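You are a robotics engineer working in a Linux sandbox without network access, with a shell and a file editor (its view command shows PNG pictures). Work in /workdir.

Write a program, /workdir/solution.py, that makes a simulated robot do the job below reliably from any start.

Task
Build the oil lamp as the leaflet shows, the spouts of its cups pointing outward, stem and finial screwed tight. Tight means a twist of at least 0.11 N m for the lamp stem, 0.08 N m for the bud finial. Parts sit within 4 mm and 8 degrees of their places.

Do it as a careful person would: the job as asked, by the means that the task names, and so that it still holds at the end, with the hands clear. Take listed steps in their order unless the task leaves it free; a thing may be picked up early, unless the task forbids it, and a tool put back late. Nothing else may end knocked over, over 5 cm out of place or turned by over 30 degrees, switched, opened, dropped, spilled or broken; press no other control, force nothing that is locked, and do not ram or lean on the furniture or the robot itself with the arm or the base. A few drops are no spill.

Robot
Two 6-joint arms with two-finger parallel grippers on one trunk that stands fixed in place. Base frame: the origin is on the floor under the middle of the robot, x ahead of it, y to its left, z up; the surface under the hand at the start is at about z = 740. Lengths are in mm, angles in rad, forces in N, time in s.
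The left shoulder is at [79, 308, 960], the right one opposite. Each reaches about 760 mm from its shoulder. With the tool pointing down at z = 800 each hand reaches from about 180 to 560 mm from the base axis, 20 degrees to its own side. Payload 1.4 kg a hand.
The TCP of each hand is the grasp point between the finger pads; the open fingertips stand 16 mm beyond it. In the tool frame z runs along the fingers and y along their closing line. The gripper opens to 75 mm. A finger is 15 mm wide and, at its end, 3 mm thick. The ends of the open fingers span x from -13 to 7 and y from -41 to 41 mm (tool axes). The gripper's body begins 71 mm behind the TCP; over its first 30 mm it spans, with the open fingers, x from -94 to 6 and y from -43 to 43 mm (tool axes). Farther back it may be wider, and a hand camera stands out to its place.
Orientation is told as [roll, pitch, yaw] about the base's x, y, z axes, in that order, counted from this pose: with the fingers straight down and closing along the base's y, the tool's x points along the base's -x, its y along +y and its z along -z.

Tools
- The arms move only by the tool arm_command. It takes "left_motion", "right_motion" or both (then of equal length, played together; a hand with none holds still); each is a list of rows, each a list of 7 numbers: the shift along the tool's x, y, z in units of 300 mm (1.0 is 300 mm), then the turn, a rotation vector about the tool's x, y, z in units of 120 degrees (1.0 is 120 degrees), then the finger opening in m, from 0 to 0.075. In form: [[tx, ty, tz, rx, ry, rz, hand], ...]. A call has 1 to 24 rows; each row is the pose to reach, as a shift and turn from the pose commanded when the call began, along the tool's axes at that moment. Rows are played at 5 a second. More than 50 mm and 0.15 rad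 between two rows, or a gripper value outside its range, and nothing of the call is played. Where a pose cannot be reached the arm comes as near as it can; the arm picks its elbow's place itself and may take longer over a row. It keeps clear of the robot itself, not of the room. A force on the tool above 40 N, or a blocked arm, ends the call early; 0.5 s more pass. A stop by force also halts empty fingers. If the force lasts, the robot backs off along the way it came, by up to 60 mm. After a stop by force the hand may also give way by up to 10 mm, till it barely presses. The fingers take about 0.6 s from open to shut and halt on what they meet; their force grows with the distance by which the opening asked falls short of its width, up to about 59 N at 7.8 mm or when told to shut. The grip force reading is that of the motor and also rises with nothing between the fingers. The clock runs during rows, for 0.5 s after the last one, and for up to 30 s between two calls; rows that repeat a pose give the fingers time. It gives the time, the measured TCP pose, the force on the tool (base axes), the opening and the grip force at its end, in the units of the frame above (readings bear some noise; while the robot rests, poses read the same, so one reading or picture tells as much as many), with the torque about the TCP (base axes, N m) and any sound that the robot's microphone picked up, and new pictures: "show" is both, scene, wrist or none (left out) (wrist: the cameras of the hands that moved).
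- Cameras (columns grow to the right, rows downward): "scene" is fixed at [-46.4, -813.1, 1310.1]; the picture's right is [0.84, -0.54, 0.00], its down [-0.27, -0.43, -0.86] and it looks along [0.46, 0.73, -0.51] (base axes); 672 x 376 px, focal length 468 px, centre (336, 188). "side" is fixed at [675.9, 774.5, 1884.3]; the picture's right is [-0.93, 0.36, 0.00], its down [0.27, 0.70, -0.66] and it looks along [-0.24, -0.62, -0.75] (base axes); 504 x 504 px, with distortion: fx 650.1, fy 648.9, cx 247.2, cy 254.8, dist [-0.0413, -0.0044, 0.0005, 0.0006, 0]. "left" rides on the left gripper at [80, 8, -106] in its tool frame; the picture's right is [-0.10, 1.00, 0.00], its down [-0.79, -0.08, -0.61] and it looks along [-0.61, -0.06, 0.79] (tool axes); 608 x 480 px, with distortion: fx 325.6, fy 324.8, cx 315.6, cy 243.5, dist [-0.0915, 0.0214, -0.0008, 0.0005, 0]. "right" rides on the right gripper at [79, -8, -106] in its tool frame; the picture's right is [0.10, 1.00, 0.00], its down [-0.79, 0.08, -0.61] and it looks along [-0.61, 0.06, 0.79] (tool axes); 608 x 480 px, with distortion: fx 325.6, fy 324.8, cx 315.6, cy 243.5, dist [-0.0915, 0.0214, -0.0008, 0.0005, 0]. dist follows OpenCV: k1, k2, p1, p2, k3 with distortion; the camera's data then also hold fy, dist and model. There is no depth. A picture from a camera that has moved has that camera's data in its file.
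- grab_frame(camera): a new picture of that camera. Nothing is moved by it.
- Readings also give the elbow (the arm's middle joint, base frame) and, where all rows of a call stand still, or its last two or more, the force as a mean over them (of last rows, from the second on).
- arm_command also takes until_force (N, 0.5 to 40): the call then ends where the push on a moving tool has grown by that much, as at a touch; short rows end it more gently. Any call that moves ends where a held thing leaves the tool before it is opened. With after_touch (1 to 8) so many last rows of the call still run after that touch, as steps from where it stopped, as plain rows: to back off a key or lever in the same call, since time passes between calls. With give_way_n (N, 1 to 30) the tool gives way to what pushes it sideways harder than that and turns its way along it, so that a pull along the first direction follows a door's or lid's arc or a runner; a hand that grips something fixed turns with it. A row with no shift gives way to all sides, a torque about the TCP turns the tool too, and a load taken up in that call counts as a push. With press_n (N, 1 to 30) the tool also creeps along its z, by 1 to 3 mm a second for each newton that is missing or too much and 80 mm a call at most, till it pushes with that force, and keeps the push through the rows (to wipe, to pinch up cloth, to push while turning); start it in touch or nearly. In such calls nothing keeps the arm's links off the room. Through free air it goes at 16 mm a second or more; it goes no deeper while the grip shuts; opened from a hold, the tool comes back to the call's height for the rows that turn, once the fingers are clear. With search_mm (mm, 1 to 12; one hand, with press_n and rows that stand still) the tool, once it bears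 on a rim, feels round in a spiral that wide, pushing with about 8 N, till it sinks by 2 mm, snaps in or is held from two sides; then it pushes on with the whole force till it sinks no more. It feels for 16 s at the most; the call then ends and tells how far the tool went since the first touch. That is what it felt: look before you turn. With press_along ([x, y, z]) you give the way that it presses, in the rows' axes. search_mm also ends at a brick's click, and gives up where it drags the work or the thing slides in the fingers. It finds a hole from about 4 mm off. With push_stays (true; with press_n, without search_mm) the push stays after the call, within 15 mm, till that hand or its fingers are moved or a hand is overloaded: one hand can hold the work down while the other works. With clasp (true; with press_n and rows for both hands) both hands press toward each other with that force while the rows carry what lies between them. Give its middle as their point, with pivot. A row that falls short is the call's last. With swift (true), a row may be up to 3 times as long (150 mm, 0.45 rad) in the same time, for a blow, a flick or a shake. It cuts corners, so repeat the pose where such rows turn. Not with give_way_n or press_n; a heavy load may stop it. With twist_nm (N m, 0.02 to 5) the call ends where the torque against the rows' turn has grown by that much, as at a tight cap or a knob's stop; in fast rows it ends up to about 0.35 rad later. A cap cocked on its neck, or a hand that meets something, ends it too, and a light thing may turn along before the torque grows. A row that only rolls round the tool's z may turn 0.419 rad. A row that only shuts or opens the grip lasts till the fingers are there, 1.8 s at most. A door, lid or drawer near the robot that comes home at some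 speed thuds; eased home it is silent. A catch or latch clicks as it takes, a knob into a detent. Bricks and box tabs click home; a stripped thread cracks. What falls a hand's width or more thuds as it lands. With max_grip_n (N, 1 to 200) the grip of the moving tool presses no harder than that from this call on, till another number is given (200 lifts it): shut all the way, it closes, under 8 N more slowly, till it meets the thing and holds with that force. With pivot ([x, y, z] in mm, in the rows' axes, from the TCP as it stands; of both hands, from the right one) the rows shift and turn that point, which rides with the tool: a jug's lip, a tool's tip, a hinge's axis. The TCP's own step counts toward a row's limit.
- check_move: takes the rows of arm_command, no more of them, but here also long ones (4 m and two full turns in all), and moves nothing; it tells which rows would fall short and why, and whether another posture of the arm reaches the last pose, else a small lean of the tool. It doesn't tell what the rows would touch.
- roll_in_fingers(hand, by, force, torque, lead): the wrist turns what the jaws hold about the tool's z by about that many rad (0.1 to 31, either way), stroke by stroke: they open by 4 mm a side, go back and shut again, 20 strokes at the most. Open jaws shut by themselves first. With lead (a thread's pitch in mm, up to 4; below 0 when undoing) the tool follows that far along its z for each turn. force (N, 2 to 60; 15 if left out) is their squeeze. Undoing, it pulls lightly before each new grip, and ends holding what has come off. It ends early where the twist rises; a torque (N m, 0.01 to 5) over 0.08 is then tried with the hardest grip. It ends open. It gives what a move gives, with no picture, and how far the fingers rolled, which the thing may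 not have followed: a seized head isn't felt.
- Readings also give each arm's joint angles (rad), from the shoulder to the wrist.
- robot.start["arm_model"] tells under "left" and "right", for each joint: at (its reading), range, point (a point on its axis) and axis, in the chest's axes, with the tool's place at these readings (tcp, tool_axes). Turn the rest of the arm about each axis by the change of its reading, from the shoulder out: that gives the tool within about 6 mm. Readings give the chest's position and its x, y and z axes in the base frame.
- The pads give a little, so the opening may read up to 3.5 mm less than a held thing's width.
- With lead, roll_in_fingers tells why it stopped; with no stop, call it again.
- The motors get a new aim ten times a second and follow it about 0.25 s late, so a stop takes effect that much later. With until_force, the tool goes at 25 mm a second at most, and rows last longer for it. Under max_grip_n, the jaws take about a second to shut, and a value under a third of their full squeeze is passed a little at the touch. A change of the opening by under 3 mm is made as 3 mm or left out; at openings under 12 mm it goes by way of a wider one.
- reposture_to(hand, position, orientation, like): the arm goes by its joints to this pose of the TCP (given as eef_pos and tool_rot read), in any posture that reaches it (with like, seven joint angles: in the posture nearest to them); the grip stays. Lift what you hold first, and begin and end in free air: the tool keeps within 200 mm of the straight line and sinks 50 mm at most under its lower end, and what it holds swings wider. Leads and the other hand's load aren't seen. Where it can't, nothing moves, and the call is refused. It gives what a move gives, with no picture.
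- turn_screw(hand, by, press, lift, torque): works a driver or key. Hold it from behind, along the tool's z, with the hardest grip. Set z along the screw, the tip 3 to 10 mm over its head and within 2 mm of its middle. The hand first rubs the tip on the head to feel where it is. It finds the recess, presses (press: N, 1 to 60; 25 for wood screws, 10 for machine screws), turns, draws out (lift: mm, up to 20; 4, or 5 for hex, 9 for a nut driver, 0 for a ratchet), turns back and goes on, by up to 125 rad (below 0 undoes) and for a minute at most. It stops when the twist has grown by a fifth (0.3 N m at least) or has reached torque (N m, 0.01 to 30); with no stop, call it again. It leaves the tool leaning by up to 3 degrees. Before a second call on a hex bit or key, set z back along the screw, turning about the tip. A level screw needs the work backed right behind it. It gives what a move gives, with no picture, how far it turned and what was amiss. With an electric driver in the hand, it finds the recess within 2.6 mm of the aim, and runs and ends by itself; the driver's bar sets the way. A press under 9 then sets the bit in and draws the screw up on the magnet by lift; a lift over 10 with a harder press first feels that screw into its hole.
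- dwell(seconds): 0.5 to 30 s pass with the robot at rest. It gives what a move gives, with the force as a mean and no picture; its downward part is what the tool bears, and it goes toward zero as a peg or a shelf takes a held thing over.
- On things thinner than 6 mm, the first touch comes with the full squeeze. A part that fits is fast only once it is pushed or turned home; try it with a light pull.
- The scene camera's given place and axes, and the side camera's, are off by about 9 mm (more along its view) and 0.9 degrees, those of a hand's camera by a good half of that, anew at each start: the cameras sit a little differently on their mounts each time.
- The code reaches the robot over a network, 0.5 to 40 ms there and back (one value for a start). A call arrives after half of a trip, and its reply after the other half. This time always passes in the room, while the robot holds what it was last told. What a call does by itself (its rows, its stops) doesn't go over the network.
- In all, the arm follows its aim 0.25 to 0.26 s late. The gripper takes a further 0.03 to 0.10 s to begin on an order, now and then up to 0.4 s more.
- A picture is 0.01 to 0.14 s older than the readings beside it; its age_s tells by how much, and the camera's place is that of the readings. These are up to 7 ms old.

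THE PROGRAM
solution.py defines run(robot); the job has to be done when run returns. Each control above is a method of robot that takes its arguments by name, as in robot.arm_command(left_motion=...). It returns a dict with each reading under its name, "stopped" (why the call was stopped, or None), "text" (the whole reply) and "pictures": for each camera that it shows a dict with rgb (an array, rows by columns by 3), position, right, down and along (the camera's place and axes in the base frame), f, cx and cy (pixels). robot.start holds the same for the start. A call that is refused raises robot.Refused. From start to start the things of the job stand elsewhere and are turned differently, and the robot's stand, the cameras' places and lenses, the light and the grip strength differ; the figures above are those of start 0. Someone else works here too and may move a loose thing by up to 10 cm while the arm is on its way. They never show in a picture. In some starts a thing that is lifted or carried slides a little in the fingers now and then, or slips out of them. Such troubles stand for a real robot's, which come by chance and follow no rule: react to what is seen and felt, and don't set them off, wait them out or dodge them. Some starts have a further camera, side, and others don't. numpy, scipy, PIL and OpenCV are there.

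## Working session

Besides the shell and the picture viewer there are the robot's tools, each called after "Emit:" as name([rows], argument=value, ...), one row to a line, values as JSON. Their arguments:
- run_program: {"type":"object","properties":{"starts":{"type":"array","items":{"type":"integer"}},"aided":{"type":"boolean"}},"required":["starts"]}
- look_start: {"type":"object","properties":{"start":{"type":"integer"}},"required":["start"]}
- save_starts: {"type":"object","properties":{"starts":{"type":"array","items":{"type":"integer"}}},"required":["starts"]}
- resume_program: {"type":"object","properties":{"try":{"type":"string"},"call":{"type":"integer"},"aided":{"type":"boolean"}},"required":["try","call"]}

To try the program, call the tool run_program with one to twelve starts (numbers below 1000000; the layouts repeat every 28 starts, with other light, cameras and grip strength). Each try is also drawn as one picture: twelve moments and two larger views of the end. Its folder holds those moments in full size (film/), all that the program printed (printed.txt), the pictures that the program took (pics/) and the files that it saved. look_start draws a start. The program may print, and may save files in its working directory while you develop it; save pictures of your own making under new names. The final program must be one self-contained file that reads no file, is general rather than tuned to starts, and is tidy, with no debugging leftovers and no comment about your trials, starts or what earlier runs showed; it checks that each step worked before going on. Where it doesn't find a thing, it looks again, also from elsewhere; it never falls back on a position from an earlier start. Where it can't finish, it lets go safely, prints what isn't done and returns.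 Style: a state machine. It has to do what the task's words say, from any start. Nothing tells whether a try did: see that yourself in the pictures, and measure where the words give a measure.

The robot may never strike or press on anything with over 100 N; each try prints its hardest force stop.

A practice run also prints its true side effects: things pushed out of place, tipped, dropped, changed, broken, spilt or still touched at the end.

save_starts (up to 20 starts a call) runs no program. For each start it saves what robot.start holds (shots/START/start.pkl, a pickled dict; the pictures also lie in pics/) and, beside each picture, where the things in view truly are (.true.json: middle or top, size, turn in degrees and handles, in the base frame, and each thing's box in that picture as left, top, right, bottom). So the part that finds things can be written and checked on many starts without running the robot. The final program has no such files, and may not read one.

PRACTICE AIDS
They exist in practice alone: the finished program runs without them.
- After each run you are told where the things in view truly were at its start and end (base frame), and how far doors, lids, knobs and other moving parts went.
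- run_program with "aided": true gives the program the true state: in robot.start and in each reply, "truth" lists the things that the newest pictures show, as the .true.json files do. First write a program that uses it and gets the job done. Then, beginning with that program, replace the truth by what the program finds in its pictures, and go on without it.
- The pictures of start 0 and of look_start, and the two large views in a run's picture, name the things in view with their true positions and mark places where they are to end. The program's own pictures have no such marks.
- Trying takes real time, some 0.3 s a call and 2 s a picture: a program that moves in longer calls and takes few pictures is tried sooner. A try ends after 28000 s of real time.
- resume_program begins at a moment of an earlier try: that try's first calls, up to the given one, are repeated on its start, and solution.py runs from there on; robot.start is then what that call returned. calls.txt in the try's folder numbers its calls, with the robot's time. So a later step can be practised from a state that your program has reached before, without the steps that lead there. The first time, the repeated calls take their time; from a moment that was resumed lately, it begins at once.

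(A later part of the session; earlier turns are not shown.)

```bash
cd /workdir && sed -n 650,1186p solution.py
```

```text
# ---------------------------------------------------------------------------------------------
# One arm: kinematics, calibration and moves
# ---------------------------------------------------------------------------------------------

OPEN = 75.0
CAMERA_SEAT = np.array([79.45, 7.75, -105.45])
STIFFNESS = np.repeat([60e3, 10e3], 3)
ERROR_SPREAD = np.r_[np.array([0.6, 0.8, 0.8, 3, 2, 3]) * DEG, 5, 5, 7, [0.5 * DEG] * 3,
                     np.array([0.05, 0.1, 0.3, 0.3]) * DEG, 2, 2, 2]
ELBOW_PACES = 0.008, 0.1
LAGS = np.array([[-7, -21, -13, -10, -8, -9], [6, 14, 7, 8, 8, 9]]) / 1000
FINE = np.array([np.inf, np.inf, np.inf, 0.0013, 0.0015, 0.008])


class Kinematics:
    """Forward and closed-form inverse kinematics of the six moving joints."""

    def __init__(self, model, chest):
        moving = np.flatnonzero(np.diff(model["range"])[:, 0] > 0)
        self.at, self.range = np.array(model["at"])[moving], np.array(model["range"])[moving]
        self.points, self.axes = np.array(model["point"])[moving] + chest, unit(np.array(model["axis"])[moving])
        self.home = frame(Rotation.from_matrix(np.transpose(model["tool_axes"])).as_matrix(), model["tcp"] + chest)
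        along = np.linalg.lstsq(np.c_[self.axes[4], -self.axes[5]], self.points[5] - self.points[4], rcond=None)[0]
        wrist = self.points[4] + along[0] * self.axes[4]
        self.wrist = apply(inv(self.home), wrist)
        self.offset = norm((self.points[1] - self.points[0])[:2])
        self.links = norm(np.diff(np.r_[self.points[1:4], [wrist]], axis=0))
        at_home = self.angles(self.home)[0]
        self.sense = np.sign(np.diag(wrap(self.angles(self.forward(self.at + 0.02 * np.eye(6)))[0] - at_home)))
        self.zero = self.at - self.sense * at_home

    def chain(self, joints):
        """How each link has moved from home."""
        moves = [np.eye(4)]
        for point, axis, angle in zip(self.points, self.axes, np.moveaxis(joints - self.at, -1, 0)):
            moves.append(moves[-1] @ turn(np.multiply.outer(angle, axis), point))
        return moves[1:]

    def forward(self, joints):
        return self.chain(joints)[-1] @ self.home

    def jacobian(self, joints):
        """Small step of the tool, in its own frame, for each joint's turn."""
        return step_of(inv(self.forward(joints)) @ self.forward(joints + 1e-5 * np.eye(6))).T / 1e-5

    def weight(self, joints):
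        """Rough torque of gravity on each joint, in N m."""
        moves = self.chain(joints)
        middles = [self.points[0], self.points[1:3].mean(0), self.points[2:4].mean(0), self.points[4], self.points[5],
                   apply(self.home, [-40, 0, -95])]
        masses = [0, 1.5, 1.0, 0.45, 0.4, 0.7]
        return np.stack([sum(np.cross(apply(moves[k], middles[k]) - apply(moves[j], self.points[j]),
                                      -9.81e-3 * masses[k] * Z) * (moves[j][..., :3, :3] @ self.axes[j])
                             for k in range(j, 6)).sum(-1) for j in range(6)], -1)

    def angles(self, tool):
        """The links' angles for a tool pose, and how much farther the arm could stretch."""
        upper, fore, short = self.links
        wrist = apply(tool, self.wrist) - [*self.points[0, :2], self.points[1, 2]]
        azimuth = heading(wrist)
        out, side = toward(azimuth), toward(azimuth + np.pi / 2)
        pitch = np.arctan2(tool[..., 2, 2], (tool[..., :3, 2] * out).sum(-1))
        far = norm(wrist[..., :2]) - self.offset - short * np.cos(pitch)
        high = wrist[..., 2] - short * np.sin(pitch)
        span = np.hypot(far, high)
        elbow = np.arccos(np.clip((span ** 2 - upper ** 2 - fore ** 2) / (2 * upper * fore), -1, 1))
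        shoulder = np.arctan2(high, far) + np.arctan2(fore * np.sin(elbow), upper + fore * np.cos(elbow))
        top = np.multiply.outer(np.cos(pitch), Z) - np.sin(pitch)[..., None] * out
        roll = np.arctan2((top * tool[..., :3, 1]).sum(-1), -(top * tool[..., :3, 0]).sum(-1))
        swing = np.arcsin(np.clip((tool[..., :3, 2] * side).sum(-1), -1, 1))
        angles = np.stack([azimuth, shoulder, elbow, wrap(shoulder - elbow - pitch), swing, roll], -1)
        return angles, upper + fore - span

    def inverse(self, tool):
        """Joints for a tool pose, and how far they stay from their limits (below 0: out of reach)."""
        angles, slack = self.angles(tool)
        joints = self.zero + self.sense * angles
        room = np.minimum(joints - self.range[:, 0], self.range[:, 1] - joints).min(-1)
        return joints, np.minimum(room, slack / 100)


class Interrupted(Exception):
    """A step did not go as planned."""


class OutOfReach(Interrupted):
    """An arm could not get to a pose."""


class Resisted(Interrupted):
    """A turn has met the twist at which it was to stop."""


class Hand:
    """An arm with its gripper and camera. Poses are true ones, as far as the calibration knows."""

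    def __init__(self, robot, name):
        self.robot, self.name = robot, name
        self.kinematics = Kinematics(robot.start["arm_model"][name], np.array(robot.start["chest position"]))
        self.shoulder = self.kinematics.points[0] * [1, 1, 0]
        self.take(robot.start)
        tool, camera = self.kinematics.forward(self.joints), View(robot.start["pictures"][name]).given
        self.given_mount = frame((inv(tool) @ camera)[:3, :3], CAMERA_SEAT * [1, np.sign(self.shoulder[1]), 1])
        self.camera_bias = camera @ inv(tool @ self.given_mount)
        self.middle = self.kinematics.inverse(shift(self.shoulder + [330, 0, 930]) @ DOWN)[0]
        self.errors, self.trim = np.zeros(len(ERROR_SPREAD)), np.zeros(3)
        self.lags = LAGS.copy()
        self.taps = np.full((2, 6), 0.019)
        self.aim = self.joints
        self.synced = self.calibrated = False
        self.asked = OPEN
        self.partner = self.part = self.held = self.width = self.match = None

    # Calibration. The errors are the joints' zeros (6), the camera's seat (6), the sag of joints 2 to 5 (4),
    # and how far the TCP is from its reading in the middle of the working range (3).

    def deviation(self, joints, errors=None):
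        errors = self.errors if errors is None else errors
        return errors[:6] + np.r_[0, errors[12:16], 0] * self.kinematics.weight(joints)

    def mount(self, errors=None):
        return self.given_mount @ nudge((self.errors if errors is None else errors)[6:12])

    def trim_for(self, errors):
        read, bent = self.kinematics.forward(self.middle + np.outer([0, 1], errors[:6]))[:, :3, 3]
        return read - bent + errors[16:]

    def tool_at(self, joints, errors=None):
        trim = self.trim if errors is None else self.trim_for(errors)
        return shift(trim) @ self.kinematics.forward(joints + self.deviation(joints, errors))

    def joints_for(self, tool):
        joints, room = self.kinematics.inverse(shift(-self.trim) @ tool)
        joints = joints - self.deviation(joints)
        limits = self.kinematics.range
        return joints, np.minimum(room, np.minimum(joints - limits[:, 0], limits[:, 1] - joints).min(-1))

    def strain(self, tools):
        """Cost of tool poses near the joints' limits or the robot's stand; infinite beyond them."""
        joints, room = self.joints_for(tools)
        balls = apply(tools, [[0, 0, 0], [-20, 0, -45], [-44, 0, -90], [-44, 0, -166], [-44, 0, -230], [87, 0, -116]])
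        over = np.stack([balls[..., 0], abs(balls[..., 1]), balls[..., 2]], -1) - [174, 435, 880]
        stand = norm(np.maximum(over, 0)) + np.minimum(over.max(-1), 0)
        shoulder = np.hypot(norm((balls - self.shoulder)[..., :2]), np.maximum(balls[..., 2] - 993, 0)) - 70
        other_arm = norm((balls - self.shoulder * [1, -1, 1])[..., :2]) - 110
        gap = (np.min([stand, shoulder, other_arm], 0) - [7, 35, 50, 24, 5, -8]).min(-1)
        overreach, folding = np.maximum(-self.kinematics.angles(tools)[1], 0), np.maximum(joints[..., 2] - 2.65, 0)
        cost = np.maximum(1 - room / 0.25, 0) ** 2 + 2 * np.maximum(1 - gap / 35, 0) ** 2
        cost += (overreach / 14) ** 2 + (folding / 0.15) ** 2
        return np.where((room > 0.03) & (gap > 0), cost, np.inf)

    # Readings

    def reading(self, what):
        return self.reply[f"{self.name}_{what}"]

    def take(self, reply):
        self.reply = reply
        axes = Rotation.from_euler("xyz", self.reading("tool_rot")).as_matrix()
        self.joints = self.kinematics.inverse(frame(axes, self.reading("eef_pos")) @ DOWN)[0]

    @property
    def tool(self):
        return self.tool_at(self.joints)

    def look(self):
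        """A picture. It counts only once the arm has come to rest, which a stretched arm does later than it reads."""
        time.sleep(np.interp(self.kinematics.angles(self.kinematics.forward(self.joints))[1], [6, 18], [1.5, 0]))
        for _ in range(6):
            time.sleep(0.15)
            before, view = self.tool, View(self.robot.grab_frame(camera=self.name)["pictures"][self.name])
            self.joints = self.kinematics.inverse(inv(self.camera_bias) @ view.given @ inv(self.given_mount))[0]
            if norm(step_of(inv(before) @ self.tool) * np.repeat([1, 200], 3)) < 1:
                break
        view.hand, view.joints, view.opening, view.last_row = self, self.joints, self.reading("opening"), 345
        self.locate(view)
        return view

    def locate(self, view):
        view.tool = self.tool_at(view.joints)
        view.pose = view.tool @ self.mount()
        view.blockers = [(finger_shape(view.opening), view.tool)]

    # Moves

    def command(self, steps, **options):
        """Plays small steps (n x 6) from the commanded pose, which a stop or a shortfall resets for both arms."""
        rows = np.c_[steps / np.repeat([300, 120 * DEG], 3), np.full(len(steps), self.asked / 1000)]
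        self.take(self.robot.arm_command(**{self.name + "_motion": rows.tolist()}, **options))
        short = [key for key in self.reply if "out of reach" in key]
        if self.reply["stopped"] or short:
            for hand in (self, self.partner):
                hand.take(self.reply)
                hand.aim, hand.synced = hand.joints, False
            if not self.reply["stopped"]:
                return OutOfReach(short[0])
            resisted = "twist_nm" in options and any(word in self.reply["stopped"] for word in ("twist", "torque"))
            return (Resisted if resisted else Interrupted)(self.reply["stopped"])

    def sync(self):
        """Makes the commanded pose known again, which needs free air. Till then the measured pose stands for it."""
        if not self.synced:
            self.aim, pose = self.joints, self.kinematics.forward(self.joints)
            with contextlib.suppress(self.robot.Refused):
                self.take(self.robot.reposture_to(
                    hand=self.name, position=pose[:3, 3].tolist(),
                    orientation=Rotation.from_matrix((pose @ DOWN)[:3, :3]).as_euler("xyz").tolist(),
                    like=list(self.reading("joint angles"))))
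                self.synced = True

    def play(self, aims, hold=1, **options):
        """Leads the motors through these joint angles."""
        aims = np.r_[aims, np.tile(aims[-1], (hold, 1))]
        for first in range(0, len(aims), 24):
            part = aims[first:first + 24]
            steps = step_of(inv(self.kinematics.forward(self.aim)) @ self.kinematics.forward(part))
            trouble = self.command(steps, **options)
            if trouble:
                raise trouble
            self.aim = part[-1]

    def bearing(self, joints):
        """The aim at which the motors would hold these joint angles under the held part, were there no friction."""
        if not self.part:
            return joints
        middle = apply(self.held, self.part.kind.shape.centre)
        heights = apply(self.kinematics.forward(joints + 1e-5 * np.eye(7, 6)), middle)[:, 2]
        return joints + self.part.kind.weight * (heights[:6] - heights[6]) / 1e-5 / STIFFNESS

    def paced(self, start, goal, pace):
        """Joint angles for the rows of one leg. The straighter the elbow, the slower it goes, lest the hand trail."""
        shares = np.linspace(0, 1, 17)
        poses = self.kinematics.forward(start + np.outer(shares, goal - start))
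        steps, slack = step_of(inv(poses[:-1]) @ poses[1:]), self.kinematics.angles(poses)[1]
        elbow = abs(goal - start)[2] / len(steps) / np.clip(np.minimum(slack[:-1], slack[1:]) / 320, *ELBOW_PACES)
        least = max(norm(steps[:, :3]).max() / pace, norm(steps[:, 3:]).max() / 0.14, 1e-6)
        rows = np.r_[0, np.cumsum(elbow.clip(least))]
        return start + np.outer(np.interp(np.linspace(0, rows[-1], int(rows[-1]) + 2)[1:], rows, shares), goal - start)

    def follow(self, path, pace=40.0, hold=1, **options):
        """Runs along joint angles, with the aim ahead of each joint by what its friction takes."""
        path = np.r_[[self.joints], path]
        lead, aims = self.aim - self.bearing(self.joints), [self.aim]
        for before, after in zip(path, path[1:]):
            lead = np.clip(lead + 4 * (after - before), *self.lags)
            goal = np.clip(self.bearing(after) + lead, *(self.kinematics.range + [0.01, -0.01]).T)
            aims += list(self.paced(aims[-1], goal, pace))
        self.play(np.array(aims[1:]), hold, **options)
        return lead

    def line(self, tool, pace=15.0, hold=1, touching=False):
        """Moves the tool straight to a pose; in free air it learns how far the joints lag."""
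        start, before = self.tool, self.joints
        step = step_of(inv(start) @ tool)
        count = int(max(norm(step[:3]) / pace, norm(step[3:]) / 0.12)) + 1
        joints, room = self.joints_for(start @ nudge(np.linspace(0, 1, count + 1)[1:, None] * step))
        if room.min() < -0.005:
            raise OutOfReach("out of reach")
        lead = self.follow(joints, 45.0, hold)
        if not touching:
            learnt = (self.lags == lead) & (abs(self.joints - before) > 0.008)
            self.lags += 0.4 * learnt * np.clip(self.aim - self.bearing(self.joints) - lead, -0.008, 0.008)

    def creep(self, step):
        """Turns the sticky wrist joints by a small step, with short taps whose strength it learns."""
        goal = self.joints + step
        for _ in range(9):
            before = self.joints
            off = (goal - before).clip(-0.05, 0.05) * (abs(goal - before) > FINE)
            if not off.any():
                break
            aim = np.r_[self.aim[:3], (self.bearing(before) + self.lags.mean(0))[3:]] + off
            way = (off > 0).astype(int), range(6)
            self.play(np.array([aim + np.sign(off) * (self.taps[way] + abs(off).clip(max=0.008)), aim]), 0)
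            share = np.divide(self.joints - before, off, out=np.ones(6), where=off != 0)
            stuck = (share < 0.3) & (self.taps[way] > 0.027) & (np.sign(off) * (self.lags - LAGS).mean(0) < 0.024)
            self.lags += 0.004 * np.sign(off) * stuck
            self.taps[way] = np.clip(self.taps[way] + 0.0015 * (share < 0.3) - 0.002 * (share > 1.7), 0.006, 0.035)

    def relax(self):
        """Stops pushing: aims each joint at the middle of the play that its friction gives it."""
        self.play((self.bearing(self.joints) + self.lags.mean(0))[None], 0)

    def grip(self, opening, **options):
        self.asked = float(np.clip(opening, 0, OPEN))
        self.command(np.zeros((2, 6)), **options)
        return self.reading("opening")


def calibrate(hands, sightings, fingers, places):
    """Fits the hands' errors and the base's places (x, y, turn) to what the cameras saw.

    A sighting is (hand, place's index, joints, base in the camera's frame, whitening matrix);
    fingers holds (hand, tool in the camera's frame, whitening matrix).
    """
    count = len(hands) * len(ERROR_SPREAD)
    seen = [[np.array(column) for column in zip(*(s[1:] for s in sightings if s[0] is hand))] for hand in hands]

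    def misfit(values):
        errors, spots = values[:count].reshape(len(hands), -1) * ERROR_SPREAD, values[count:].reshape(-1, 3)
        bases = standing(spots)
        parts = [values[:count], (spots - np.reshape(places, (-1, 3))).ravel() * 0.01]
        for hand, error, data in zip(hands, errors, seen):
            parts += [white @ step_of(inv(local) @ inv(hand.mount(error)))
                      for who, local, white in fingers if who is hand]
            if data:
                index, joints, local, white = data
                off = step_of(inv(local) @ inv(hand.tool_at(joints, error) @ hand.mount(error)) @ bases[index])
                off = (white @ off[..., None])[..., 0]
                parts.append((off / (1 + (norm(off)[:, None] / 5) ** 2) ** 0.25).ravel())
        return np.concatenate(parts)

    start = np.r_[np.ravel([hand.errors / ERROR_SPREAD for hand in hands]), np.ravel(places)]
    values = least_squares(misfit, start, x_scale="jac", max_nfev=8).x
    for hand, errors in zip(hands, values[:count].reshape(len(hands), -1) * ERROR_SPREAD):
        hand.errors, hand.trim = errors, hand.trim_for(errors)
    return list(values[count:].reshape(-1, 3))


def whitening(information, slack):
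    """Matrix that scales a fit's error to unit size, allowing for slack (modes) besides the picture's noise."""
    covariance = np.linalg.inv(information + 1e-6 * np.eye(6)) * 4 + slack @ slack.T
    return np.linalg.cholesky(np.linalg.inv(covariance)).T


# ---------------------------------------------------------------------------------------------
# What stands where, and how a hand keeps clear of it
# ---------------------------------------------------------------------------------------------

BOARD_HALF = np.array([160.0, 370.0])
LEAFLET_WIDTH, LEAFLET_LEAN = 430.0, 24 * DEG
RACK_HALF = np.array([13.0, 101.0, 18.0])
RACK = Shape([block(-13, 13, 101, 0, 36)], brass=False), shift(0, 250, 0)
BOARD_EDGE = np.concatenate([np.linspace(a, b, 150) for a, b in zip(*(
    np.roll(rectangle(-BOARD_HALF[0] - 2, BOARD_HALF[0] + 2, BOARD_HALF[1] + 2, 0), k, 0) for k in (0, 1)))])
RACK_SEATS = [shift(-1, 166 + 42 * k, 36) @ turn(2 * DEG * Y) for k in range(5)]
LEANING_ON_RACK = turn(30 * DEG * Y) @ shift(-ARMS.tip)


class Part:
    """A part with its pose: in the base frame while it is loose, in the lamp's once it has a seat."""

    def __init__(self, kind, pose, merit=0.0):
        self.kind, self.pose, self.merit = kind, pose, merit
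        self.seat, self.tight = None, False

    @property
    def middle(self):
        return apply(self.pose, self.kind.shape.centre)


class Bench:
    """The board with its rack, the leaflet, the lamp and the loose parts."""

    def __init__(self):
        self.board = self.lamp = self.leaflet = self.site = None
        self.fitted, self.loose = [], []

    def turned(self, angle):
        """The bench as it would be with the lamp turned."""
        other = copy.copy(self)
        other.lamp = Part(BASES, self.lamp.pose @ spin(angle))
        return other

    def on_board(self, points, margin=0):
        return (abs(apply(inv(self.board), points)[..., :2]) < BOARD_HALF - margin).all(-1)

    def in_rack(self, points):
        return (abs(apply(inv(self.board @ RACK[1]), points) - RACK_HALF * Z) < RACK_HALF).all(-1)

    def floor(self, points):
        return BOARD if self.board is None else np.where(self.on_board(points, -2), BOARD, TABLE)

    def brink(self, points):
        """How likely a thing that falls from these points is to leave the board, as a cost."""
        local = apply(inv(self.board), points)
        return (np.maximum((abs(local[..., :2]) - BOARD_HALF).max(-1) + 30 + 0.3 * local[..., 2], 0) / 25) ** 2

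    def grounding(self, part):
        """The shift that lays a loose part on its floor: by this much the arm's calibration errs at that place."""
        points = apply(part.pose, part.kind.shape.points)
        sunk = (self.floor(points) - points[:, 2]).max()
        return shift(0, 0, sunk if -4 < sunk < 10 else 0)

    def may_roll_off(self, part):
        lying = part.kind.thread > 0 and lean_of(part.pose) > 60 * DEG
        return lying and self.on_board(part.middle, -8) and not self.on_board(part.middle, 15)

    def pose_of(self, part):
        return self.lamp.pose @ part.pose if part in self.fitted else part.pose

    def fitted_of(self, kind):
        return {part.seat: part for part in self.fitted if part.kind is kind}

    def free_seats(self, kind):
        return [seat for seat in range(kind.count) if seat not in self.fitted_of(kind)]

    def bearer(self, kind, seat):
        """The arm that bears a cup's seat."""
        return self.fitted_of(ARMS).get(seat) if kind is CUPS else None

    def seat_pose(self, kind, seat):
        arm = self.bearer(kind, seat)
        return self.lamp.pose @ (arm.pose @ ON_PEG if arm else kind.seats[seat])

    def lamp_body(self, *without):
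        return [(BASE, np.eye(4))] + [(part.kind.shape, part.pose) for part in self.fitted if part not in without]

    def lamp_shapes(self, *without):
        shown = self.lamp and self.lamp not in without
        return [(shape, self.lamp.pose @ pose) for shape, pose in self.lamp_body(*without)] if shown else []

    def furniture(self):
        rack = [] if self.board is None else [(RACK[0], self.board @ RACK[1])]
        return rack + [self.leaflet] * bool(self.leaflet)

    def shapes(self, *without):
        return self.furniture() + self.lamp_shapes(*without) + [
            (part.kind.shape, part.pose) for part in self.loose if part not in without]

    def reserved(self):
        """Shapes that fill the lamp's way to its site, and the room that it will take there."""
        here = self.lamp.pose[:3, 3]
        way = np.linspace(self.site, here, int(norm(self.site - here) / 35) + 1, endpoint=False)
        return [(CROWN, shift(self.site))] + [(BASE, shift(spot)) for spot in way]

    def obstacles(self, *without, later=False):
        shapes = self.shapes(*without) + (self.reserved() if later else [])
        edge = np.zeros((1, 3)) if self.board is None else apply(self.board, BOARD_EDGE)
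        return Obstacles(np.concatenate([edge, *(apply(pose, shape.skin) for shape, pose in shapes)]), self)


class Obstacles:
    """Points on the things that a hand has to keep off, and the bench on which they stand."""

    def __init__(self, points, bench):
        self.tree, self.bench = cKDTree(points), bench

    def clearance(self, poses, balls, enough=25):
        """Least gap between balls that ride with each pose and anything else."""
        centres = apply(poses.reshape(-1, 4, 4), balls[:, :3])
        gaps = centres[..., 2] - self.bench.floor(centres)
        for group in (balls[:, 3] < 12, balls[:, 3] >= 12):
            if group.any():
                near = self.tree.query(centres[:, group], distance_upper_bound=balls[group, 3].max() + enough)[0]
                gaps[:, group] = np.minimum(gaps[:, group], near)
        return np.minimum((gaps - balls[:, 3]).min(1), enough).reshape(poses.shape[:-2])


def hand_balls(hand):
    """Balls that fill a hand and the part that it holds."""
    balls = gripper_balls(hand.reading("opening") if hand.part else max(hand.asked, hand.reading("opening")))
    if hand.part:
        load = hand.part.kind.balls
        balls = np.r_[balls, np.c_[apply(hand.held, load[:, :3]), load[:, 3]]]
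    return balls


def effort(hand, tools, openings, obstacles, lift=30):
    """Cost of working at these tool poses, which are reached from behind and left upward."""
    shape = tools.shape[:-2]
    tools, openings = tools.reshape(-1, 4, 4), np.broadcast_to(np.minimum(openings, OPEN), shape).ravel()
    slant = abs(tools[:, 2, 1])
    costs = np.where(hand.calibrated & (slant < 0.45) & (tools[:, 2, 2] < -0.5), (slant / 0.2) ** 2, np.inf)
    for poses, weight in ((tools, 1), (tools @ shift(0, 0, -40), 0.3), (shift(0, 0, lift) @ tools, 0.3)):
        left = np.isfinite(costs)
        if left.any():
            costs[left] += weight * hand.strain(poses[left])
    for opening in np.unique(openings):
        balls = gripper_balls(opening)
        tips, fingers, body = balls[:, 2] >= -10, (balls[:, 2] < -10) & (balls[:, 2] > -70), balls[:, 2] <= -70
        for poses, group, least, wanted in ((tools, tips, -3, 3), (tools, fingers, -2, 10), (tools, body, 3, 22),
                                            (tools @ shift(0, 0, -36), slice(None), -1, 10),
                                            (shift(0, 0, 34) @ tools, slice(None), -1, 10)):
            left = np.isfinite(costs) & (openings == opening)
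            if left.any():
                gaps = obstacles.clearance(poses[left], balls[group], wanted)
                costs[left] += np.where(gaps > least, 2 * (1 - gaps / wanted) ** 2, np.inf)
    return costs.reshape(shape)


def blindness(eyes, target, obstacles):
    """Cost of camera places whose view of a low point is blocked."""
    points = target + np.linspace(0.1, 0.9, 25)[:, None] * (eyes[..., None, :] - target)
    gaps = obstacles.tree.query(points, distance_upper_bound=14)[0]
    gaps = np.where(points[..., 2] > target[2] + 30, gaps, 14).min(-1).clip(max=14)
    return np.where(gaps > 4, 4 * (1 - gaps / 14) ** 2, np.inf)


def waypoints(hand, pose, scattered):
    """Tool poses near a pose: raised and drawn in, and so many scattered at random."""
    inward = unit((hand.shoulder - pose[:3, 3]) * [1, 1, 0])
    plain = [up * Z + back * inward for up in (0, 25, 55, 100, 150, 210) for back in (0, 50, 110, 180, -60)][1:]
    steps = (RNG.normal(size=(scattered, 6)) + [0, 0, 0.7, 0, 0, 0]) * np.geomspace(15, 130, scattered)[:, None]
    return np.r_[shift(np.array(plain)) @ pose, shift(steps[:, :3]) @ pose @ turn(0.003 * steps[:, 3:])]


def route(hand, goal, obstacles):
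    """Joint angles that lead to a tool pose round the obstacles, and the pace that suits their clearance.

    A held part is kept over the board as far as may be.
    """
    balls = hand_balls(hand)
    ends = np.array([hand.tool, goal])
    at_ends = obstacles.clearance(ends, balls)

    def clear(tools):
        away = norm(apply(tools, balls[::12, :3])[:, None] - apply(ends, balls[::12, :3])).max(-1)
        wanted = np.minimum(margin, (at_ends - 2 + margin / 88 * away).min(1))
        return (np.isfinite(hand.strain(tools)) | (away.min(1) < 25)) & (obstacles.clearance(tools, balls) >= wanted)

    def clear_between(a, b):
        return clear(hand.tool_at(np.linspace(nodes[a], nodes[b], int(lengths[a, b] / 12) + 1))).all()

    for margin, scattered, pace in ((22, 30 * bool(hand.part), 40), (12, 40, 22), (5, 80, 10)):
        vias = np.concatenate([waypoints(hand, end, scattered) for end in ends])
        vias = np.r_[ends, vias[np.isfinite(hand.strain(vias)) & clear(vias)]]
        nodes = hand.joints_for(vias)[0]
        lengths = norm((nodes[:, None] - nodes) * [400, 400, 300, 150, 100, 30]) + 30
        costs = lengths.copy()
        if hand.part:
            loads = apply(vias @ hand.held, hand.part.kind.shape.centre)
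            costs *= 1 + obstacles.bench.brink(np.linspace(loads[:, None], loads, 7)).mean(0)
        free = functools.cache(clear_between)
        for _ in range(500):
            onward, path = dijkstra(costs, indices=1, return_predecessors=True)[1], [0]
            while onward[path[-1]] >= 0:
                path.append(onward[path[-1]])
            blocked = next((leg for leg in zip(path, path[1:]) if not free(*leg)), None)
            if not blocked:
                break
            costs[blocked] = costs[blocked[::-1]] = np.inf
        if path[-1] == 1 and not blocked:
            return nodes[np.repeat(path, 2)[2:-1]], pace
    raise OutOfReach("no free way for the arm")
```

```bash
cd /workdir && sed -n 1186,1596p solution.py
```

```text
# ---------------------------------------------------------------------------------------------
# Finding things
# ---------------------------------------------------------------------------------------------

SEEN, PLAIN = 0.4, 0.55
CLOSE = 310.0
DIRECTIONS = spin(ROLLS[::2])


def upright_freedom(pose, middle, shifts, turns):
    """Likely small steps of a body along and round the base's axes."""
    return freedom(shifts, turns, shift(middle) @ frame(pose[:3, :3].T))


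def turn_merits(view, shape, poses, others):
    """How well each of several turns of a nearly round shape agrees with the picture."""
    contours = [Contour(view, shape, pose, others) for pose in poses]
    return np.array([(agreement(*contour.edges(4), 0, 1.3) - 0.3).sum() if len(contour) else 0 for contour in contours])


def find_board(views, lamp):
    """Pose of the board, from the felt that the views show; the lamp's place refines it where the two agree."""
    foot = standing(lamp)[:3, 3]
    felt = np.concatenate([view.ground_of(blob, BOARD) for view in views for blob in blobs(view.materials.felt, 3000)])
    felt = thinned(felt[norm(felt - foot) < 520], 4)
    angles = heading(foot) + np.arange(-45, 45, 0.25) * DEG
    angle = angles[np.diff(np.percentile(toward(angles) @ felt[::5].T, [0.5, 99.5], axis=1), axis=0).argmin()]
    askew = wrap(lamp[2] - angle, SLOTS[1])
    axes = spin(angle + askew * (abs(askew) < 3 * DEG))
    low, high = np.percentile(apply(inv(axes), felt)[:, :2], [0.3, 99.7], axis=0)
    free = np.maximum(BOARD_HALF - (high - low) / 2, 0) + 10
    middle = np.clip(apply(inv(axes), foot)[:2] - [10, 0], (low + high) / 2 - free, (low + high) / 2 + free)
    return axes @ shift(*middle, BOARD)


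def find_leaflet(views, board):
    """The leaflet as (shape, pose): a sheet that leans back from the line where its paper meets the table."""
    paper = []
    for view in views:
        for blob in blobs(view.materials.white, 500):
            points = apply(inv(board), view.ground_of(blob, TABLE))
            points = thinned(points[(abs(points[:, :2] - [290, 0]) < [170, 450]).all(1)], 8)
            paper += [points] * (len(points) > 60)
    if not paper:
        return None
    paper, turns, fronts = np.concatenate(paper), spin(np.arange(-30, 31) * DEG), np.arange(130, 400, 2)
    depths = turns[:, :3, 0] @ paper.T
    counts = np.array([np.searchsorted(np.sort(row), fronts + [[-24], [0], [24]]) for row in depths])
    best, at = np.unravel_index(np.diff(counts, 2, axis=1).argmax(), (len(turns), len(fronts)))
    along = (paper @ turns[best, :3, 1])[abs(depths[best] - fronts[at] - 12) <= 12]
    low, high = np.percentile(along, [1, 99])
    half = max(high - low, 2 * LEAFLET_WIDTH - (high - low) - 30) / 2 + 8
    edge = np.linspace([0, -half, 0], [0, half, 0], 12)
    sheet = loft([np.r_[edge[::-1], edge + 2 * X] + z * Z for z in np.linspace(0, 360, 10)])
    return (Shape([sheet], brass=False),
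            board @ turns[best] @ shift(fronts[at] - 4, (low + high) / 2, TABLE - BOARD) @ turn(LEAFLET_LEAN * Y))


class Looking:
    """Both hands at the bench. One works at a time, while the other waits at its side."""

    def __init__(self, robot):
        self.hands = [Hand(robot, "left"), Hand(robot, "right")]
        self.hands[0].partner, self.hands[1].partner = self.hands[::-1]
        self.bench = Bench()
        self.away = set()
        self.views, self.sightings, self.fingers, self.places = [], [], [], []

    def travel(self, hand, tool, hold=1):
        for other in self.hands:
            if other is not hand:
                self.park(other)
        self.away.discard(hand)
        for _ in range(2):
            hand.sync()
            hand.follow(*route(hand, tool, self.bench.obstacles()), hold=hold)
            hand.synced &= norm((hand.tool - tool)[:3, 3]) < 11
            if hand.synced:
                break
        self.check_grip(hand)

    def park(self, hand):
        if hand not in self.away:
            side = np.sign(hand.shoulder[1])
            hand.sync()
            pose = shift(hand.shoulder + [130, 215 * side, 1000]) @ spin(side * 55 * DEG) @ DOWN
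            hand.follow(*route(hand, pose, self.bench.obstacles()), hold=0)
            self.away.add(hand)

    def check_grip(self, hand):
        if hand.part and hand.reading("opening") < 0.5 * hand.width:
            raise Interrupted(f"the {hand.part.kind.name} has slipped out of the fingers")

    def look_from(self, hand, tool):
        """A view from this tool pose, or from as near to it as the arm gets."""
        hand.asked = 0 if hand.part else OPEN
        with contextlib.suppress(OutOfReach):
            self.travel(hand, tool)
        view = hand.look()
        view.blockers += [(hand.part.kind.shape, view.tool @ hand.held)] if hand.part else []
        return view

    def outlooks(self, hand, targets, ranges, yaws, pitches, lowest=875):
        """Tool poses in free air from which the camera sees one of the targets."""
        targets = np.reshape(targets, (-1, 1, 1, 1, 3))
        azimuth = heading(targets - hand.shoulder)
        turns = turn(-toward(azimuth + np.pi / 2) * np.reshape(pitches, (-1, 1)) * DEG) @ spin(
            azimuth + np.reshape(yaws, (-1, 1)) * DEG) @ DOWN
        camera = turns @ hand.mount()
        ray = unit(camera[..., :3, 2] - 0.3 * camera[..., :3, 1])
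        eyes = targets - ray * np.reshape(ranges, (-1, 1, 1, 1))
        tools = (shift(eyes - camera[..., :3, 3]) @ turns).reshape(-1, 4, 4)
        tools = tools[(tools[:, 2, 3] > lowest) & (hand.strain(tools) < 1.5) & (hand.joints_for(tools)[1] > 0.17)]
        balls = hand_balls(hand) if hand.part else gripper_balls(OPEN)
        return tools[self.bench.obstacles().clearance(tools, balls[::2], 40) > 35]

    # The lamp, which also serves to calibrate the arms

    def spot_lamp(self, view):
        """Best match of the lamp anywhere in a view."""
        body, materials = self.bench.lamp_body(), view.materials
        points = np.concatenate([apply(pose, shape.skin) for shape, pose in body])
        uneven = any(len(self.bench.fitted_of(kind)) % 5 for kind in (ARMS, CUPS))
        turns = np.arange(0, 360 if uneven else 72, 9 if self.bench.fitted else 24) * DEG
        best = Fit(None, 0, None, 0)
        for blob in blobs(grown(grown(materials.metal, -4), 4), 1500)[:4]:
            if materials.felt[grown(blob, 7) & ~grown(blob, 4)].mean() > 0.35:
                middle = view.ground_of(blob, BOARD + 30).mean(0)
                poses = standing(np.c_[np.tile(middle[:2], (len(turns), 1)), turns])
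                evidence = np.where(blob, 1, -0.7 * ~(materials.metal | materials.hidden)).astype(np.float32)
                for _ in range(2):
                    poses, merits = overlay(view, points, 4, poses, evidence, blob)
                for pose in poses[np.argsort(-merits)[:3]]:
                    nearer = np.r_[0.05 * apply(inv(pose), view.pose[:3, 3]), 0, 0, 0]
                    modes = np.c_[freedom(4, [0.06, 0.06, 0.15], shift(0, 0, 40)), nearer]
                    found = fit(view, body, pose, modes, searches=3)
                    if found.count > 120 and found.score > best.score:
                        best = found
        return best

    def see_lamp(self, view, doubt=2.0, turns=(0,)):
        """Corrects the lamp's pose, where it is about doubt mm off and has turned by about one of these degrees."""
        lamp, hand = self.bench.lamp, view.hand
        others = [(hand.part.kind.shape, view.tool @ hand.held)] if hand.part else []
        modes = freedom([doubt, doubt, 1], [0.004, 0.004, 0.012 * doubt], shift(0, 0, 70))
        fits = [fit(view, self.bench.lamp_body(), standing(place_of(lamp.pose) + angle * DEG * Z), modes, others,
                    1 + (doubt > 2)) for angle in turns]
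        found = fits[np.argmax([each.score - abs(angle) / 3000 for each, angle in zip(fits, turns)])]
        if found.score < SEEN and doubt < 4:
            return self.see_lamp(view, 5, turns)
        unmoved = norm(apply(found.pose, 70 * Z) - apply(lamp.pose, 70 * Z)) < 2.5
        if found.score < SEEN - 0.1 - 0.07 * unmoved:
            raise Interrupted("the lamp is not where it was")
        lamp.pose = found.pose

    def see_fingers(self, view):
        """Measures the camera's seat by the fingers, which stand still in its pictures."""
        hand = view.hand
        if not hand.part and sum(who is hand for who, _, _ in self.fingers) < 3:
            (shape, tool), view.blockers = view.blockers[0], []
            found = fit(view, shape, tool, freedom([5, 5, 7], 0.6 * DEG, hand.mount()), searches=2)
            if found.score > 0.55:
                white = whitening(found.information, freedom(0.3, 0.2 * DEG))
                self.fingers.append((hand, inv(view.pose) @ found.pose, white))
                self.places = calibrate(self.hands, self.sightings, self.fingers, self.places)
            hand.locate(view)

    def overlook(self, hand, target, ranges=(330, 380, 430)):
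        """A view of a place from well above it, if the hand has one."""
        tools = self.outlooks(hand, target, ranges, (-60, -30, 0, 30, 60), (0, 12, 24, 36), 930)
        if not len(tools):
            return None
        return self.look_from(hand, tools[np.argmin(hand.strain(tools) + lean_of(tools @ DOWN))])

    def find_lamp(self, hand=None):
        """Looks from ever wider round the front of the robot till the lamp shows; gives the hand that saw it."""
        spots = [(450, -60), (450, 60), (400, -330), (400, 330), (600, -200), (600, 200), (250, -560), (250, 560)]
        for x, y in ([self.bench.lamp.pose[:2, 3]] if self.bench.lamp else []) + spots:
            view = self.overlook(hand or self.hands[int(y < 0)], (x, y, BOARD))
            if not view:
                continue
            self.see_fingers(view)
            self.views.append(view)
            found = self.spot_lamp(view)
            if found.score > 0.45:
                self.bench.lamp = Part(BASES, standing(place_of(found.pose)))
                return view.hand
        raise Interrupted("the lamp's base is nowhere to be seen")

    def sight_base(self, hand, view, sure):
        """Adds a view of the base to the calibration."""
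        lamp = self.bench.lamp
        found = fit(view, BASE, lamp.pose, freedom(3.5, 0.015, shift(0, 0, 50)), searches=2)
        if not sure or found.score < 0.45:
            found = max(found, self.spot_lamp(view), key=lambda each: each.score)
        if found.score > 0.45 and found.count > 120:
            twist = heading((inv(lamp.pose) @ found.pose)[:3, 0])
            unturn = spin(wrap(twist, SLOTS[1]) - twist)
            pose, axes = found.pose @ unturn, np.kron(np.eye(2), unturn[:3, :3])
            aside, above = norm((pose - lamp.pose)[:2, 3]), abs(pose[2, 3] - BOARD)
            if aside > (15 + 2 * above if sure else 30 + 0.12 * norm((pose - view.pose)[:3, 3])):
                self.places.append(place_of(pose))
            white = whitening(axes.T @ found.information @ axes, freedom(0.5, 0.15 * DEG, inv(pose) @ view.tool))
            self.sightings.append((hand, len(self.places) - 1, view.joints, inv(view.pose) @ pose, white))
            self.places = calibrate(self.hands, self.sightings, self.fingers, self.places)
            lamp.pose = standing(self.places[-1])

    def calibrate_hand(self, hand, count):
        """Looks at the base in postures that differ as much as they can."""
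        tried = [sighting[2] for sighting in self.sightings if sighting[0] is hand]
        for _ in range(count + 4):
            seen = sum(sighting[0] is hand for sighting in self.sightings)
            if seen >= count:
                break
            tools = self.outlooks(hand, apply(self.bench.lamp.pose, 45 * Z), (200, 240, 290, 350, 430, 520),
                                  np.arange(-100, 101, 20), (-12, 0, 12, 24, 36), 905)
            if not len(tools):
                break
            joints = hand.joints_for(tools)[0]
            novelty = norm((joints[:, None] - (tried or [hand.joints + 9])) * [1.5, 1, 1, 1, 1, 0.5]).min(1)
            distance = norm((tools @ hand.mount())[:, :3, 3] - self.bench.lamp.middle)
            bother = distance / 330 + 0.1 * norm(joints - hand.joints) + 0.2 * hand.strain(tools)
            view = self.look_from(hand, tools[np.argmax(np.minimum(novelty, 1.2) - bother)])
            tried.append(view.joints)
            self.see_fingers(view)
            self.sight_base(hand, view, seen >= 3)
            self.views.append(view)
        hand.calibrated = seen >= 4

    # The board and the loose parts

    def map_furniture(self):
        """Places the board and the leaflet; the arms that stand in the rack tell the board's place best."""
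        views = [view for view in self.views if view.hand.calibrated]
        for view in views:
            view.hand.locate(view)
        board = find_board(views, self.places[0])
        offsets = [(inv(board @ seat) @ arm.pose)[:3, 3] for seat in RACK_SEATS for arm in self.loose_of(ARMS)]
        racked = [offset[:2] for offset in offsets if norm(offset) < 20]
        self.bench.board = board @ shift(*np.median(racked, 0), 0) if len(racked) > 2 else board
        self.bench.leaflet = find_leaflet(views, self.bench.board)

    def missing(self, kind):
        known = self.bench.fitted + self.bench.loose + [hand.part for hand in self.hands if hand.part]
        return kind.count - sum(part.kind is kind for part in known)

    def judge(self, view, kind, guess, others, doubt=3.0, tilt=0.03):
        """Fits a part; its merit tells how well its edges and its metal show, and that it is not sunk in anything."""
        modes = upright_freedom(guess, kind.shape.centre, [doubt, doubt, 3], [tilt, tilt, max(tilt, 0.12)])
        found = fit(view, kind.shape, guess, modes, others, 2)
        if kind is CUPS and found.score > SEEN - 0.1:
            turns = found.pose @ spin(ROLLS)
            found = fit(view, CUP, turns[turn_merits(view, CUP, turns, others).argmax()], modes / 3, others, 0)
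        points = apply(found.pose, kind.shape.skin)
        shown = view.sample(~view.materials.hidden, points).mean()
        metal = view.sample(view.materials.metal, points).mean() / max(shown, 0.7)
        above = np.interp(points[:, 2].min(), [TABLE - 22, TABLE - 10], [0, 1])
        outside = kind is ARMS or self.bench.in_rack(points).mean() < 0.1
        return Part(kind, found.pose, found.score * min(metal / 0.7, 1) * above * outside * (found.count > 25))

    def retilt(self, view, part, others):
        """Where a part matches badly, tries whether it leans some other way at the same place."""
        kind = part.kind
        if part.merit > PLAIN:
            return part
        leans = LEANS[lean_of(LEANS) < (70 if kind is CUPS else 30) * DEG] if len(kind.falls) else part.pose[None]
        fits = [fit(view, kind.shape, guess, upright_freedom(guess, kind.shape.centre, 4, 0.15), others, 2)
                for guess in shift(part.middle - apply(leans, kind.shape.centre)) @ leans]
        fits.sort(key=lambda each: -each.score)
        other = max((self.judge(view, kind, each.pose, others, 2) for each in fits[:4]), key=lambda each: each.merit)
        return other if other.merit > part.merit + 0.05 else part

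    def recognise(self, view, blob, unknown, others, any_way):
        """The part that explains a blob best; any_way also tries turns in which it could not rest on its own."""
        materials, upright, overturned = view.materials, [], []
        blob = binary_fill_holes(blob) & (blob | ~materials.felt)
        evidence = np.where(blob, 1, np.where(materials.felt, -1, -0.5) * ~unknown).astype(np.float32)
        spot = np.median(view.ground_of(blob, BOARD + 12, 1), 0)
        spot[2] = self.bench.floor(spot)
        for kind in LEAFLET_ORDER:
            if self.bench.free_seats(kind):
                turns = (spin(ROLLS[::1 + (kind is CUPS)])[:, None] @ np.r_[kind.rests, kind.falls]).reshape(-1, 4, 4)
                if any_way and self.missing(kind) > 0:
                    turns = np.r_[turns, frame(Rotation.random(1200 if kind is ARMS else 250, 1).as_matrix())]
                if kind.round:
                    turns = turns[np.unique(np.round(8 * turns[:, :3, 2]), axis=0, return_index=True)[1]]
                poses, covers = overlay(view, kind.shape.fine_skin, 2, kind.resting(turns, spot), evidence, blob)
                order = np.argsort(-covers)
                over = lean_of(poses[order]) > OVERTURNED
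                upright += [(covers[k], kind, poses[k]) for k in order[~over][:12 if any_way else 3]]
                overturned += [(covers[k], kind, poses[k]) for k in order[over][:4 if any_way else 2]]
        guesses = [guess for group, count in ((upright, 20 if any_way else 7), (overturned, 6 if any_way else 3))
                   for guess in sorted(group, key=lambda guess: -guess[0])[:count]]
        best, most = None, -np.inf
        for cover, kind, pose in guesses:
            if cover > 0.6 * guesses[0][0] and norm(apply(pose, kind.shape.centre) - spot) < 90:
                level = (self.bench.floor(apply(pose, kind.shape.skin)) == spot[2]).all()
                for tilt in (0.03,) if level and not any_way else (0.03, 0.2):
                    part = self.judge(view, kind, pose, others, tilt=tilt)
                    mask = view.silhouette([(kind.shape, part.pose)])
                    merit = part.merit + 0.5 * (evidence * mask).sum() / blob.sum() - 0.1 * tilt
                    points = apply(part.pose, kind.shape.skin)
                    afloat = abs((points[:, 2] - self.bench.floor(points)).min())
                    merit -= 0.12 * (lean_of(part.pose) > OVERTURNED) + 0.012 * max(afloat - 3, 0)
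                    if merit > most:
                        best, most = part, merit
        return best and self.retilt(view, best, others)

    def enlist(self, part):
        self.bench.loose.append(part)
        self.forget_extra(part.kind)

    def loose_of(self, kind):
        return [part for part in self.bench.loose if part.kind is kind]

    def forget_extra(self, kind):
        """Of too many known parts of a kind, drops the least sure loose one."""
        if self.missing(kind) < 0 and self.loose_of(kind):
            self.bench.loose.remove(min(self.loose_of(kind), key=lambda part: part.merit))

    def scan(self, view, any_way=False):
        """Brings the loose parts up to date with a view; gives the masks of what it hides and of unexplained metal."""
        bench, materials, eye = self.bench, view.materials, view.pose[:3, 3]
        hidden = materials.hidden | grown(view.silhouette(bench.lamp_shapes() + bench.furniture()), 4)
        for part in list(bench.loose):
            points = apply(part.pose, part.kind.shape.skin)
            shown = view.sample(~hidden, points).mean()
            if shown > 0.5 and view.sample(grown(materials.metal, 3) & ~hidden, points).mean() < 0.35 * shown:
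                bench.loose.remove(part)
        for seat in bench.board @ RACK_SEATS if self.missing(ARMS) > 0 else []:
            middle = apply(seat, ARM.centre)
            if norm(middle - eye) < CLOSE + 40 and all(norm(part.middle - middle) > 18 for part in bench.loose):
                part = self.judge(view, ARMS, seat, bench.shapes(), 4)
                may_lean = part.merit < SEEN and bench.site is not None
                for offset in ((-5, -7, 0), (-5, 7, 0), (5, 0, 0)) if may_lean else ():
                    other = self.judge(view, ARMS, seat @ shift(offset) @ LEANING_ON_RACK, bench.shapes(), 5, 0.12)
                    part = max(part, other, key=lambda each: each.merit)
                if part.merit > SEEN:
                    self.enlist(part)
        rest = grown(grown(materials.metal & ~hidden, -1), 1)
        for blob in blobs(rest, 60):
            for _ in range(3):
                known = grown(view.silhouette([(part.kind.shape, part.pose) for part in bench.loose]), 4)
                rest &= ~known
                piece = (blobs(blob & rest, 60) or [None])[0]
                if piece is None:
                    break
                spot = view.ground_of(piece, BOARD + 12, 1).mean(0)
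                area = piece.sum() * (apply(inv(view.pose), spot)[2] / view.focal[0]) ** 2
                beside = any(norm(part.middle - spot) < part.kind.shape.radius + 4 for part in bench.loose)
                if area < (260 if beside else 110) or not self.in_region(spot):
                    rest &= ~piece
                    continue
                cut = np.pad(materials.hidden[2:-2, 2:-2], 2, constant_values=True)[grown(piece, 3) & ~piece].mean()
                if norm(spot - eye) > CLOSE or cut > 0.15:
                    break
                part = self.recognise(view, piece, hidden | known, bench.shapes(), any_way)
                if not part or part.merit < SEEN:
                    break
                self.enlist(part)
        return hidden, rest

    def in_region(self, points):
        local = apply(inv(self.bench.board), points)
        return (abs(local[..., :2] - [50, 0]) < [240, 480]).all(-1)

    def explore(self, near=None, looks=24):
        """Looks over the bench, first round a given place, till all parts are known."""
        cells = apply(self.bench.board, np.mgrid[-175:286:15, -470:471:15, 12:13].reshape(3, -1).T)
        doubts = np.ones(len(cells)) if near is None else 0.05 + 20 * np.exp(-(norm((cells - near)[:, :2]) / 90) ** 2)
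        tries, metal = np.zeros(len(cells)), np.zeros(len(cells), bool)
        targets = apply(self.bench.board, np.mgrid[-130:231:90, -420:421:105, 12:13].reshape(3, -1).T)
        choices = [(hand, tool) for hand in self.hands if hand.calibrated
                   for tool in self.outlooks(hand, targets, (215, 260, 330), (-70, -25, 25, 70), (-8, 8, 24))]
        sides = np.array([self.hands.index(hand) for hand, _ in choices])
        cameras = np.array([tool @ hand.mount() for hand, tool in choices])
        seen = apply(inv(cameras).astype(np.float32), cells.astype(np.float32))
        depths, distances = np.maximum(seen[..., 2], 1), norm(seen)
        across, down = abs(seen[..., 0]) / depths, seen[..., 1] / depths
        shows = (depths > 1) & (down > -0.66) & (across < 0.8) & ((down < -0.25) | (down < 0.2) & (across < 0.2))
        lamp = cKDTree(np.concatenate([apply(pose, shape.skin) for shape, pose in self.bench.lamp_shapes()])[::3])
        behind = np.flatnonzero(norm((cells - self.bench.lamp.middle)[:, :2]) < 190)
        for share in (0.15, 0.25, 0.35):
            between = cells[behind] + share * (cameras[:, None, :3, 3] - cells[behind])
            shows[:, behind] &= lamp.query(between, distance_upper_bound=16)[0] > 16
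        for _ in range(looks):
            if not any(self.missing(kind) > 0 for kind in LEAFLET_ORDER):
                break
            sharp = np.clip((CLOSE - 15 - distances) / 50, 0, 1.5)
            gains = (shows * np.where(metal, sharp, 0.4 * (distances < 450) + 0.4 * sharp)) @ doubts
            gains *= np.where([hand in self.away for hand in self.hands], 0.4, 1)[sides]
            best = gains.argmax()
            if gains[best] < 0.3:
                break
            view = self.look_from(*choices[best])
            if self.bench.site is None:
                self.views.append(view)
                self.map_furniture()
            hidden, rest = self.scan(view, (tries[shows[best] & metal] >= 2).any())
            shown = view.sample(~hidden, cells) & (distances[best] < 450)
            found = view.sample(grown(rest, 5), cells)
            tries += shows[best]
            metal = found | metal & ~shown
            doubts = np.where(found, 40 * 0.4 ** tries, np.where(shown, 0, np.where(shows[best], 0.3, 1) * doubts))
            shows[best] = False


# ---------------------------------------------------------------------------------------------
# Picking up and setting down
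```

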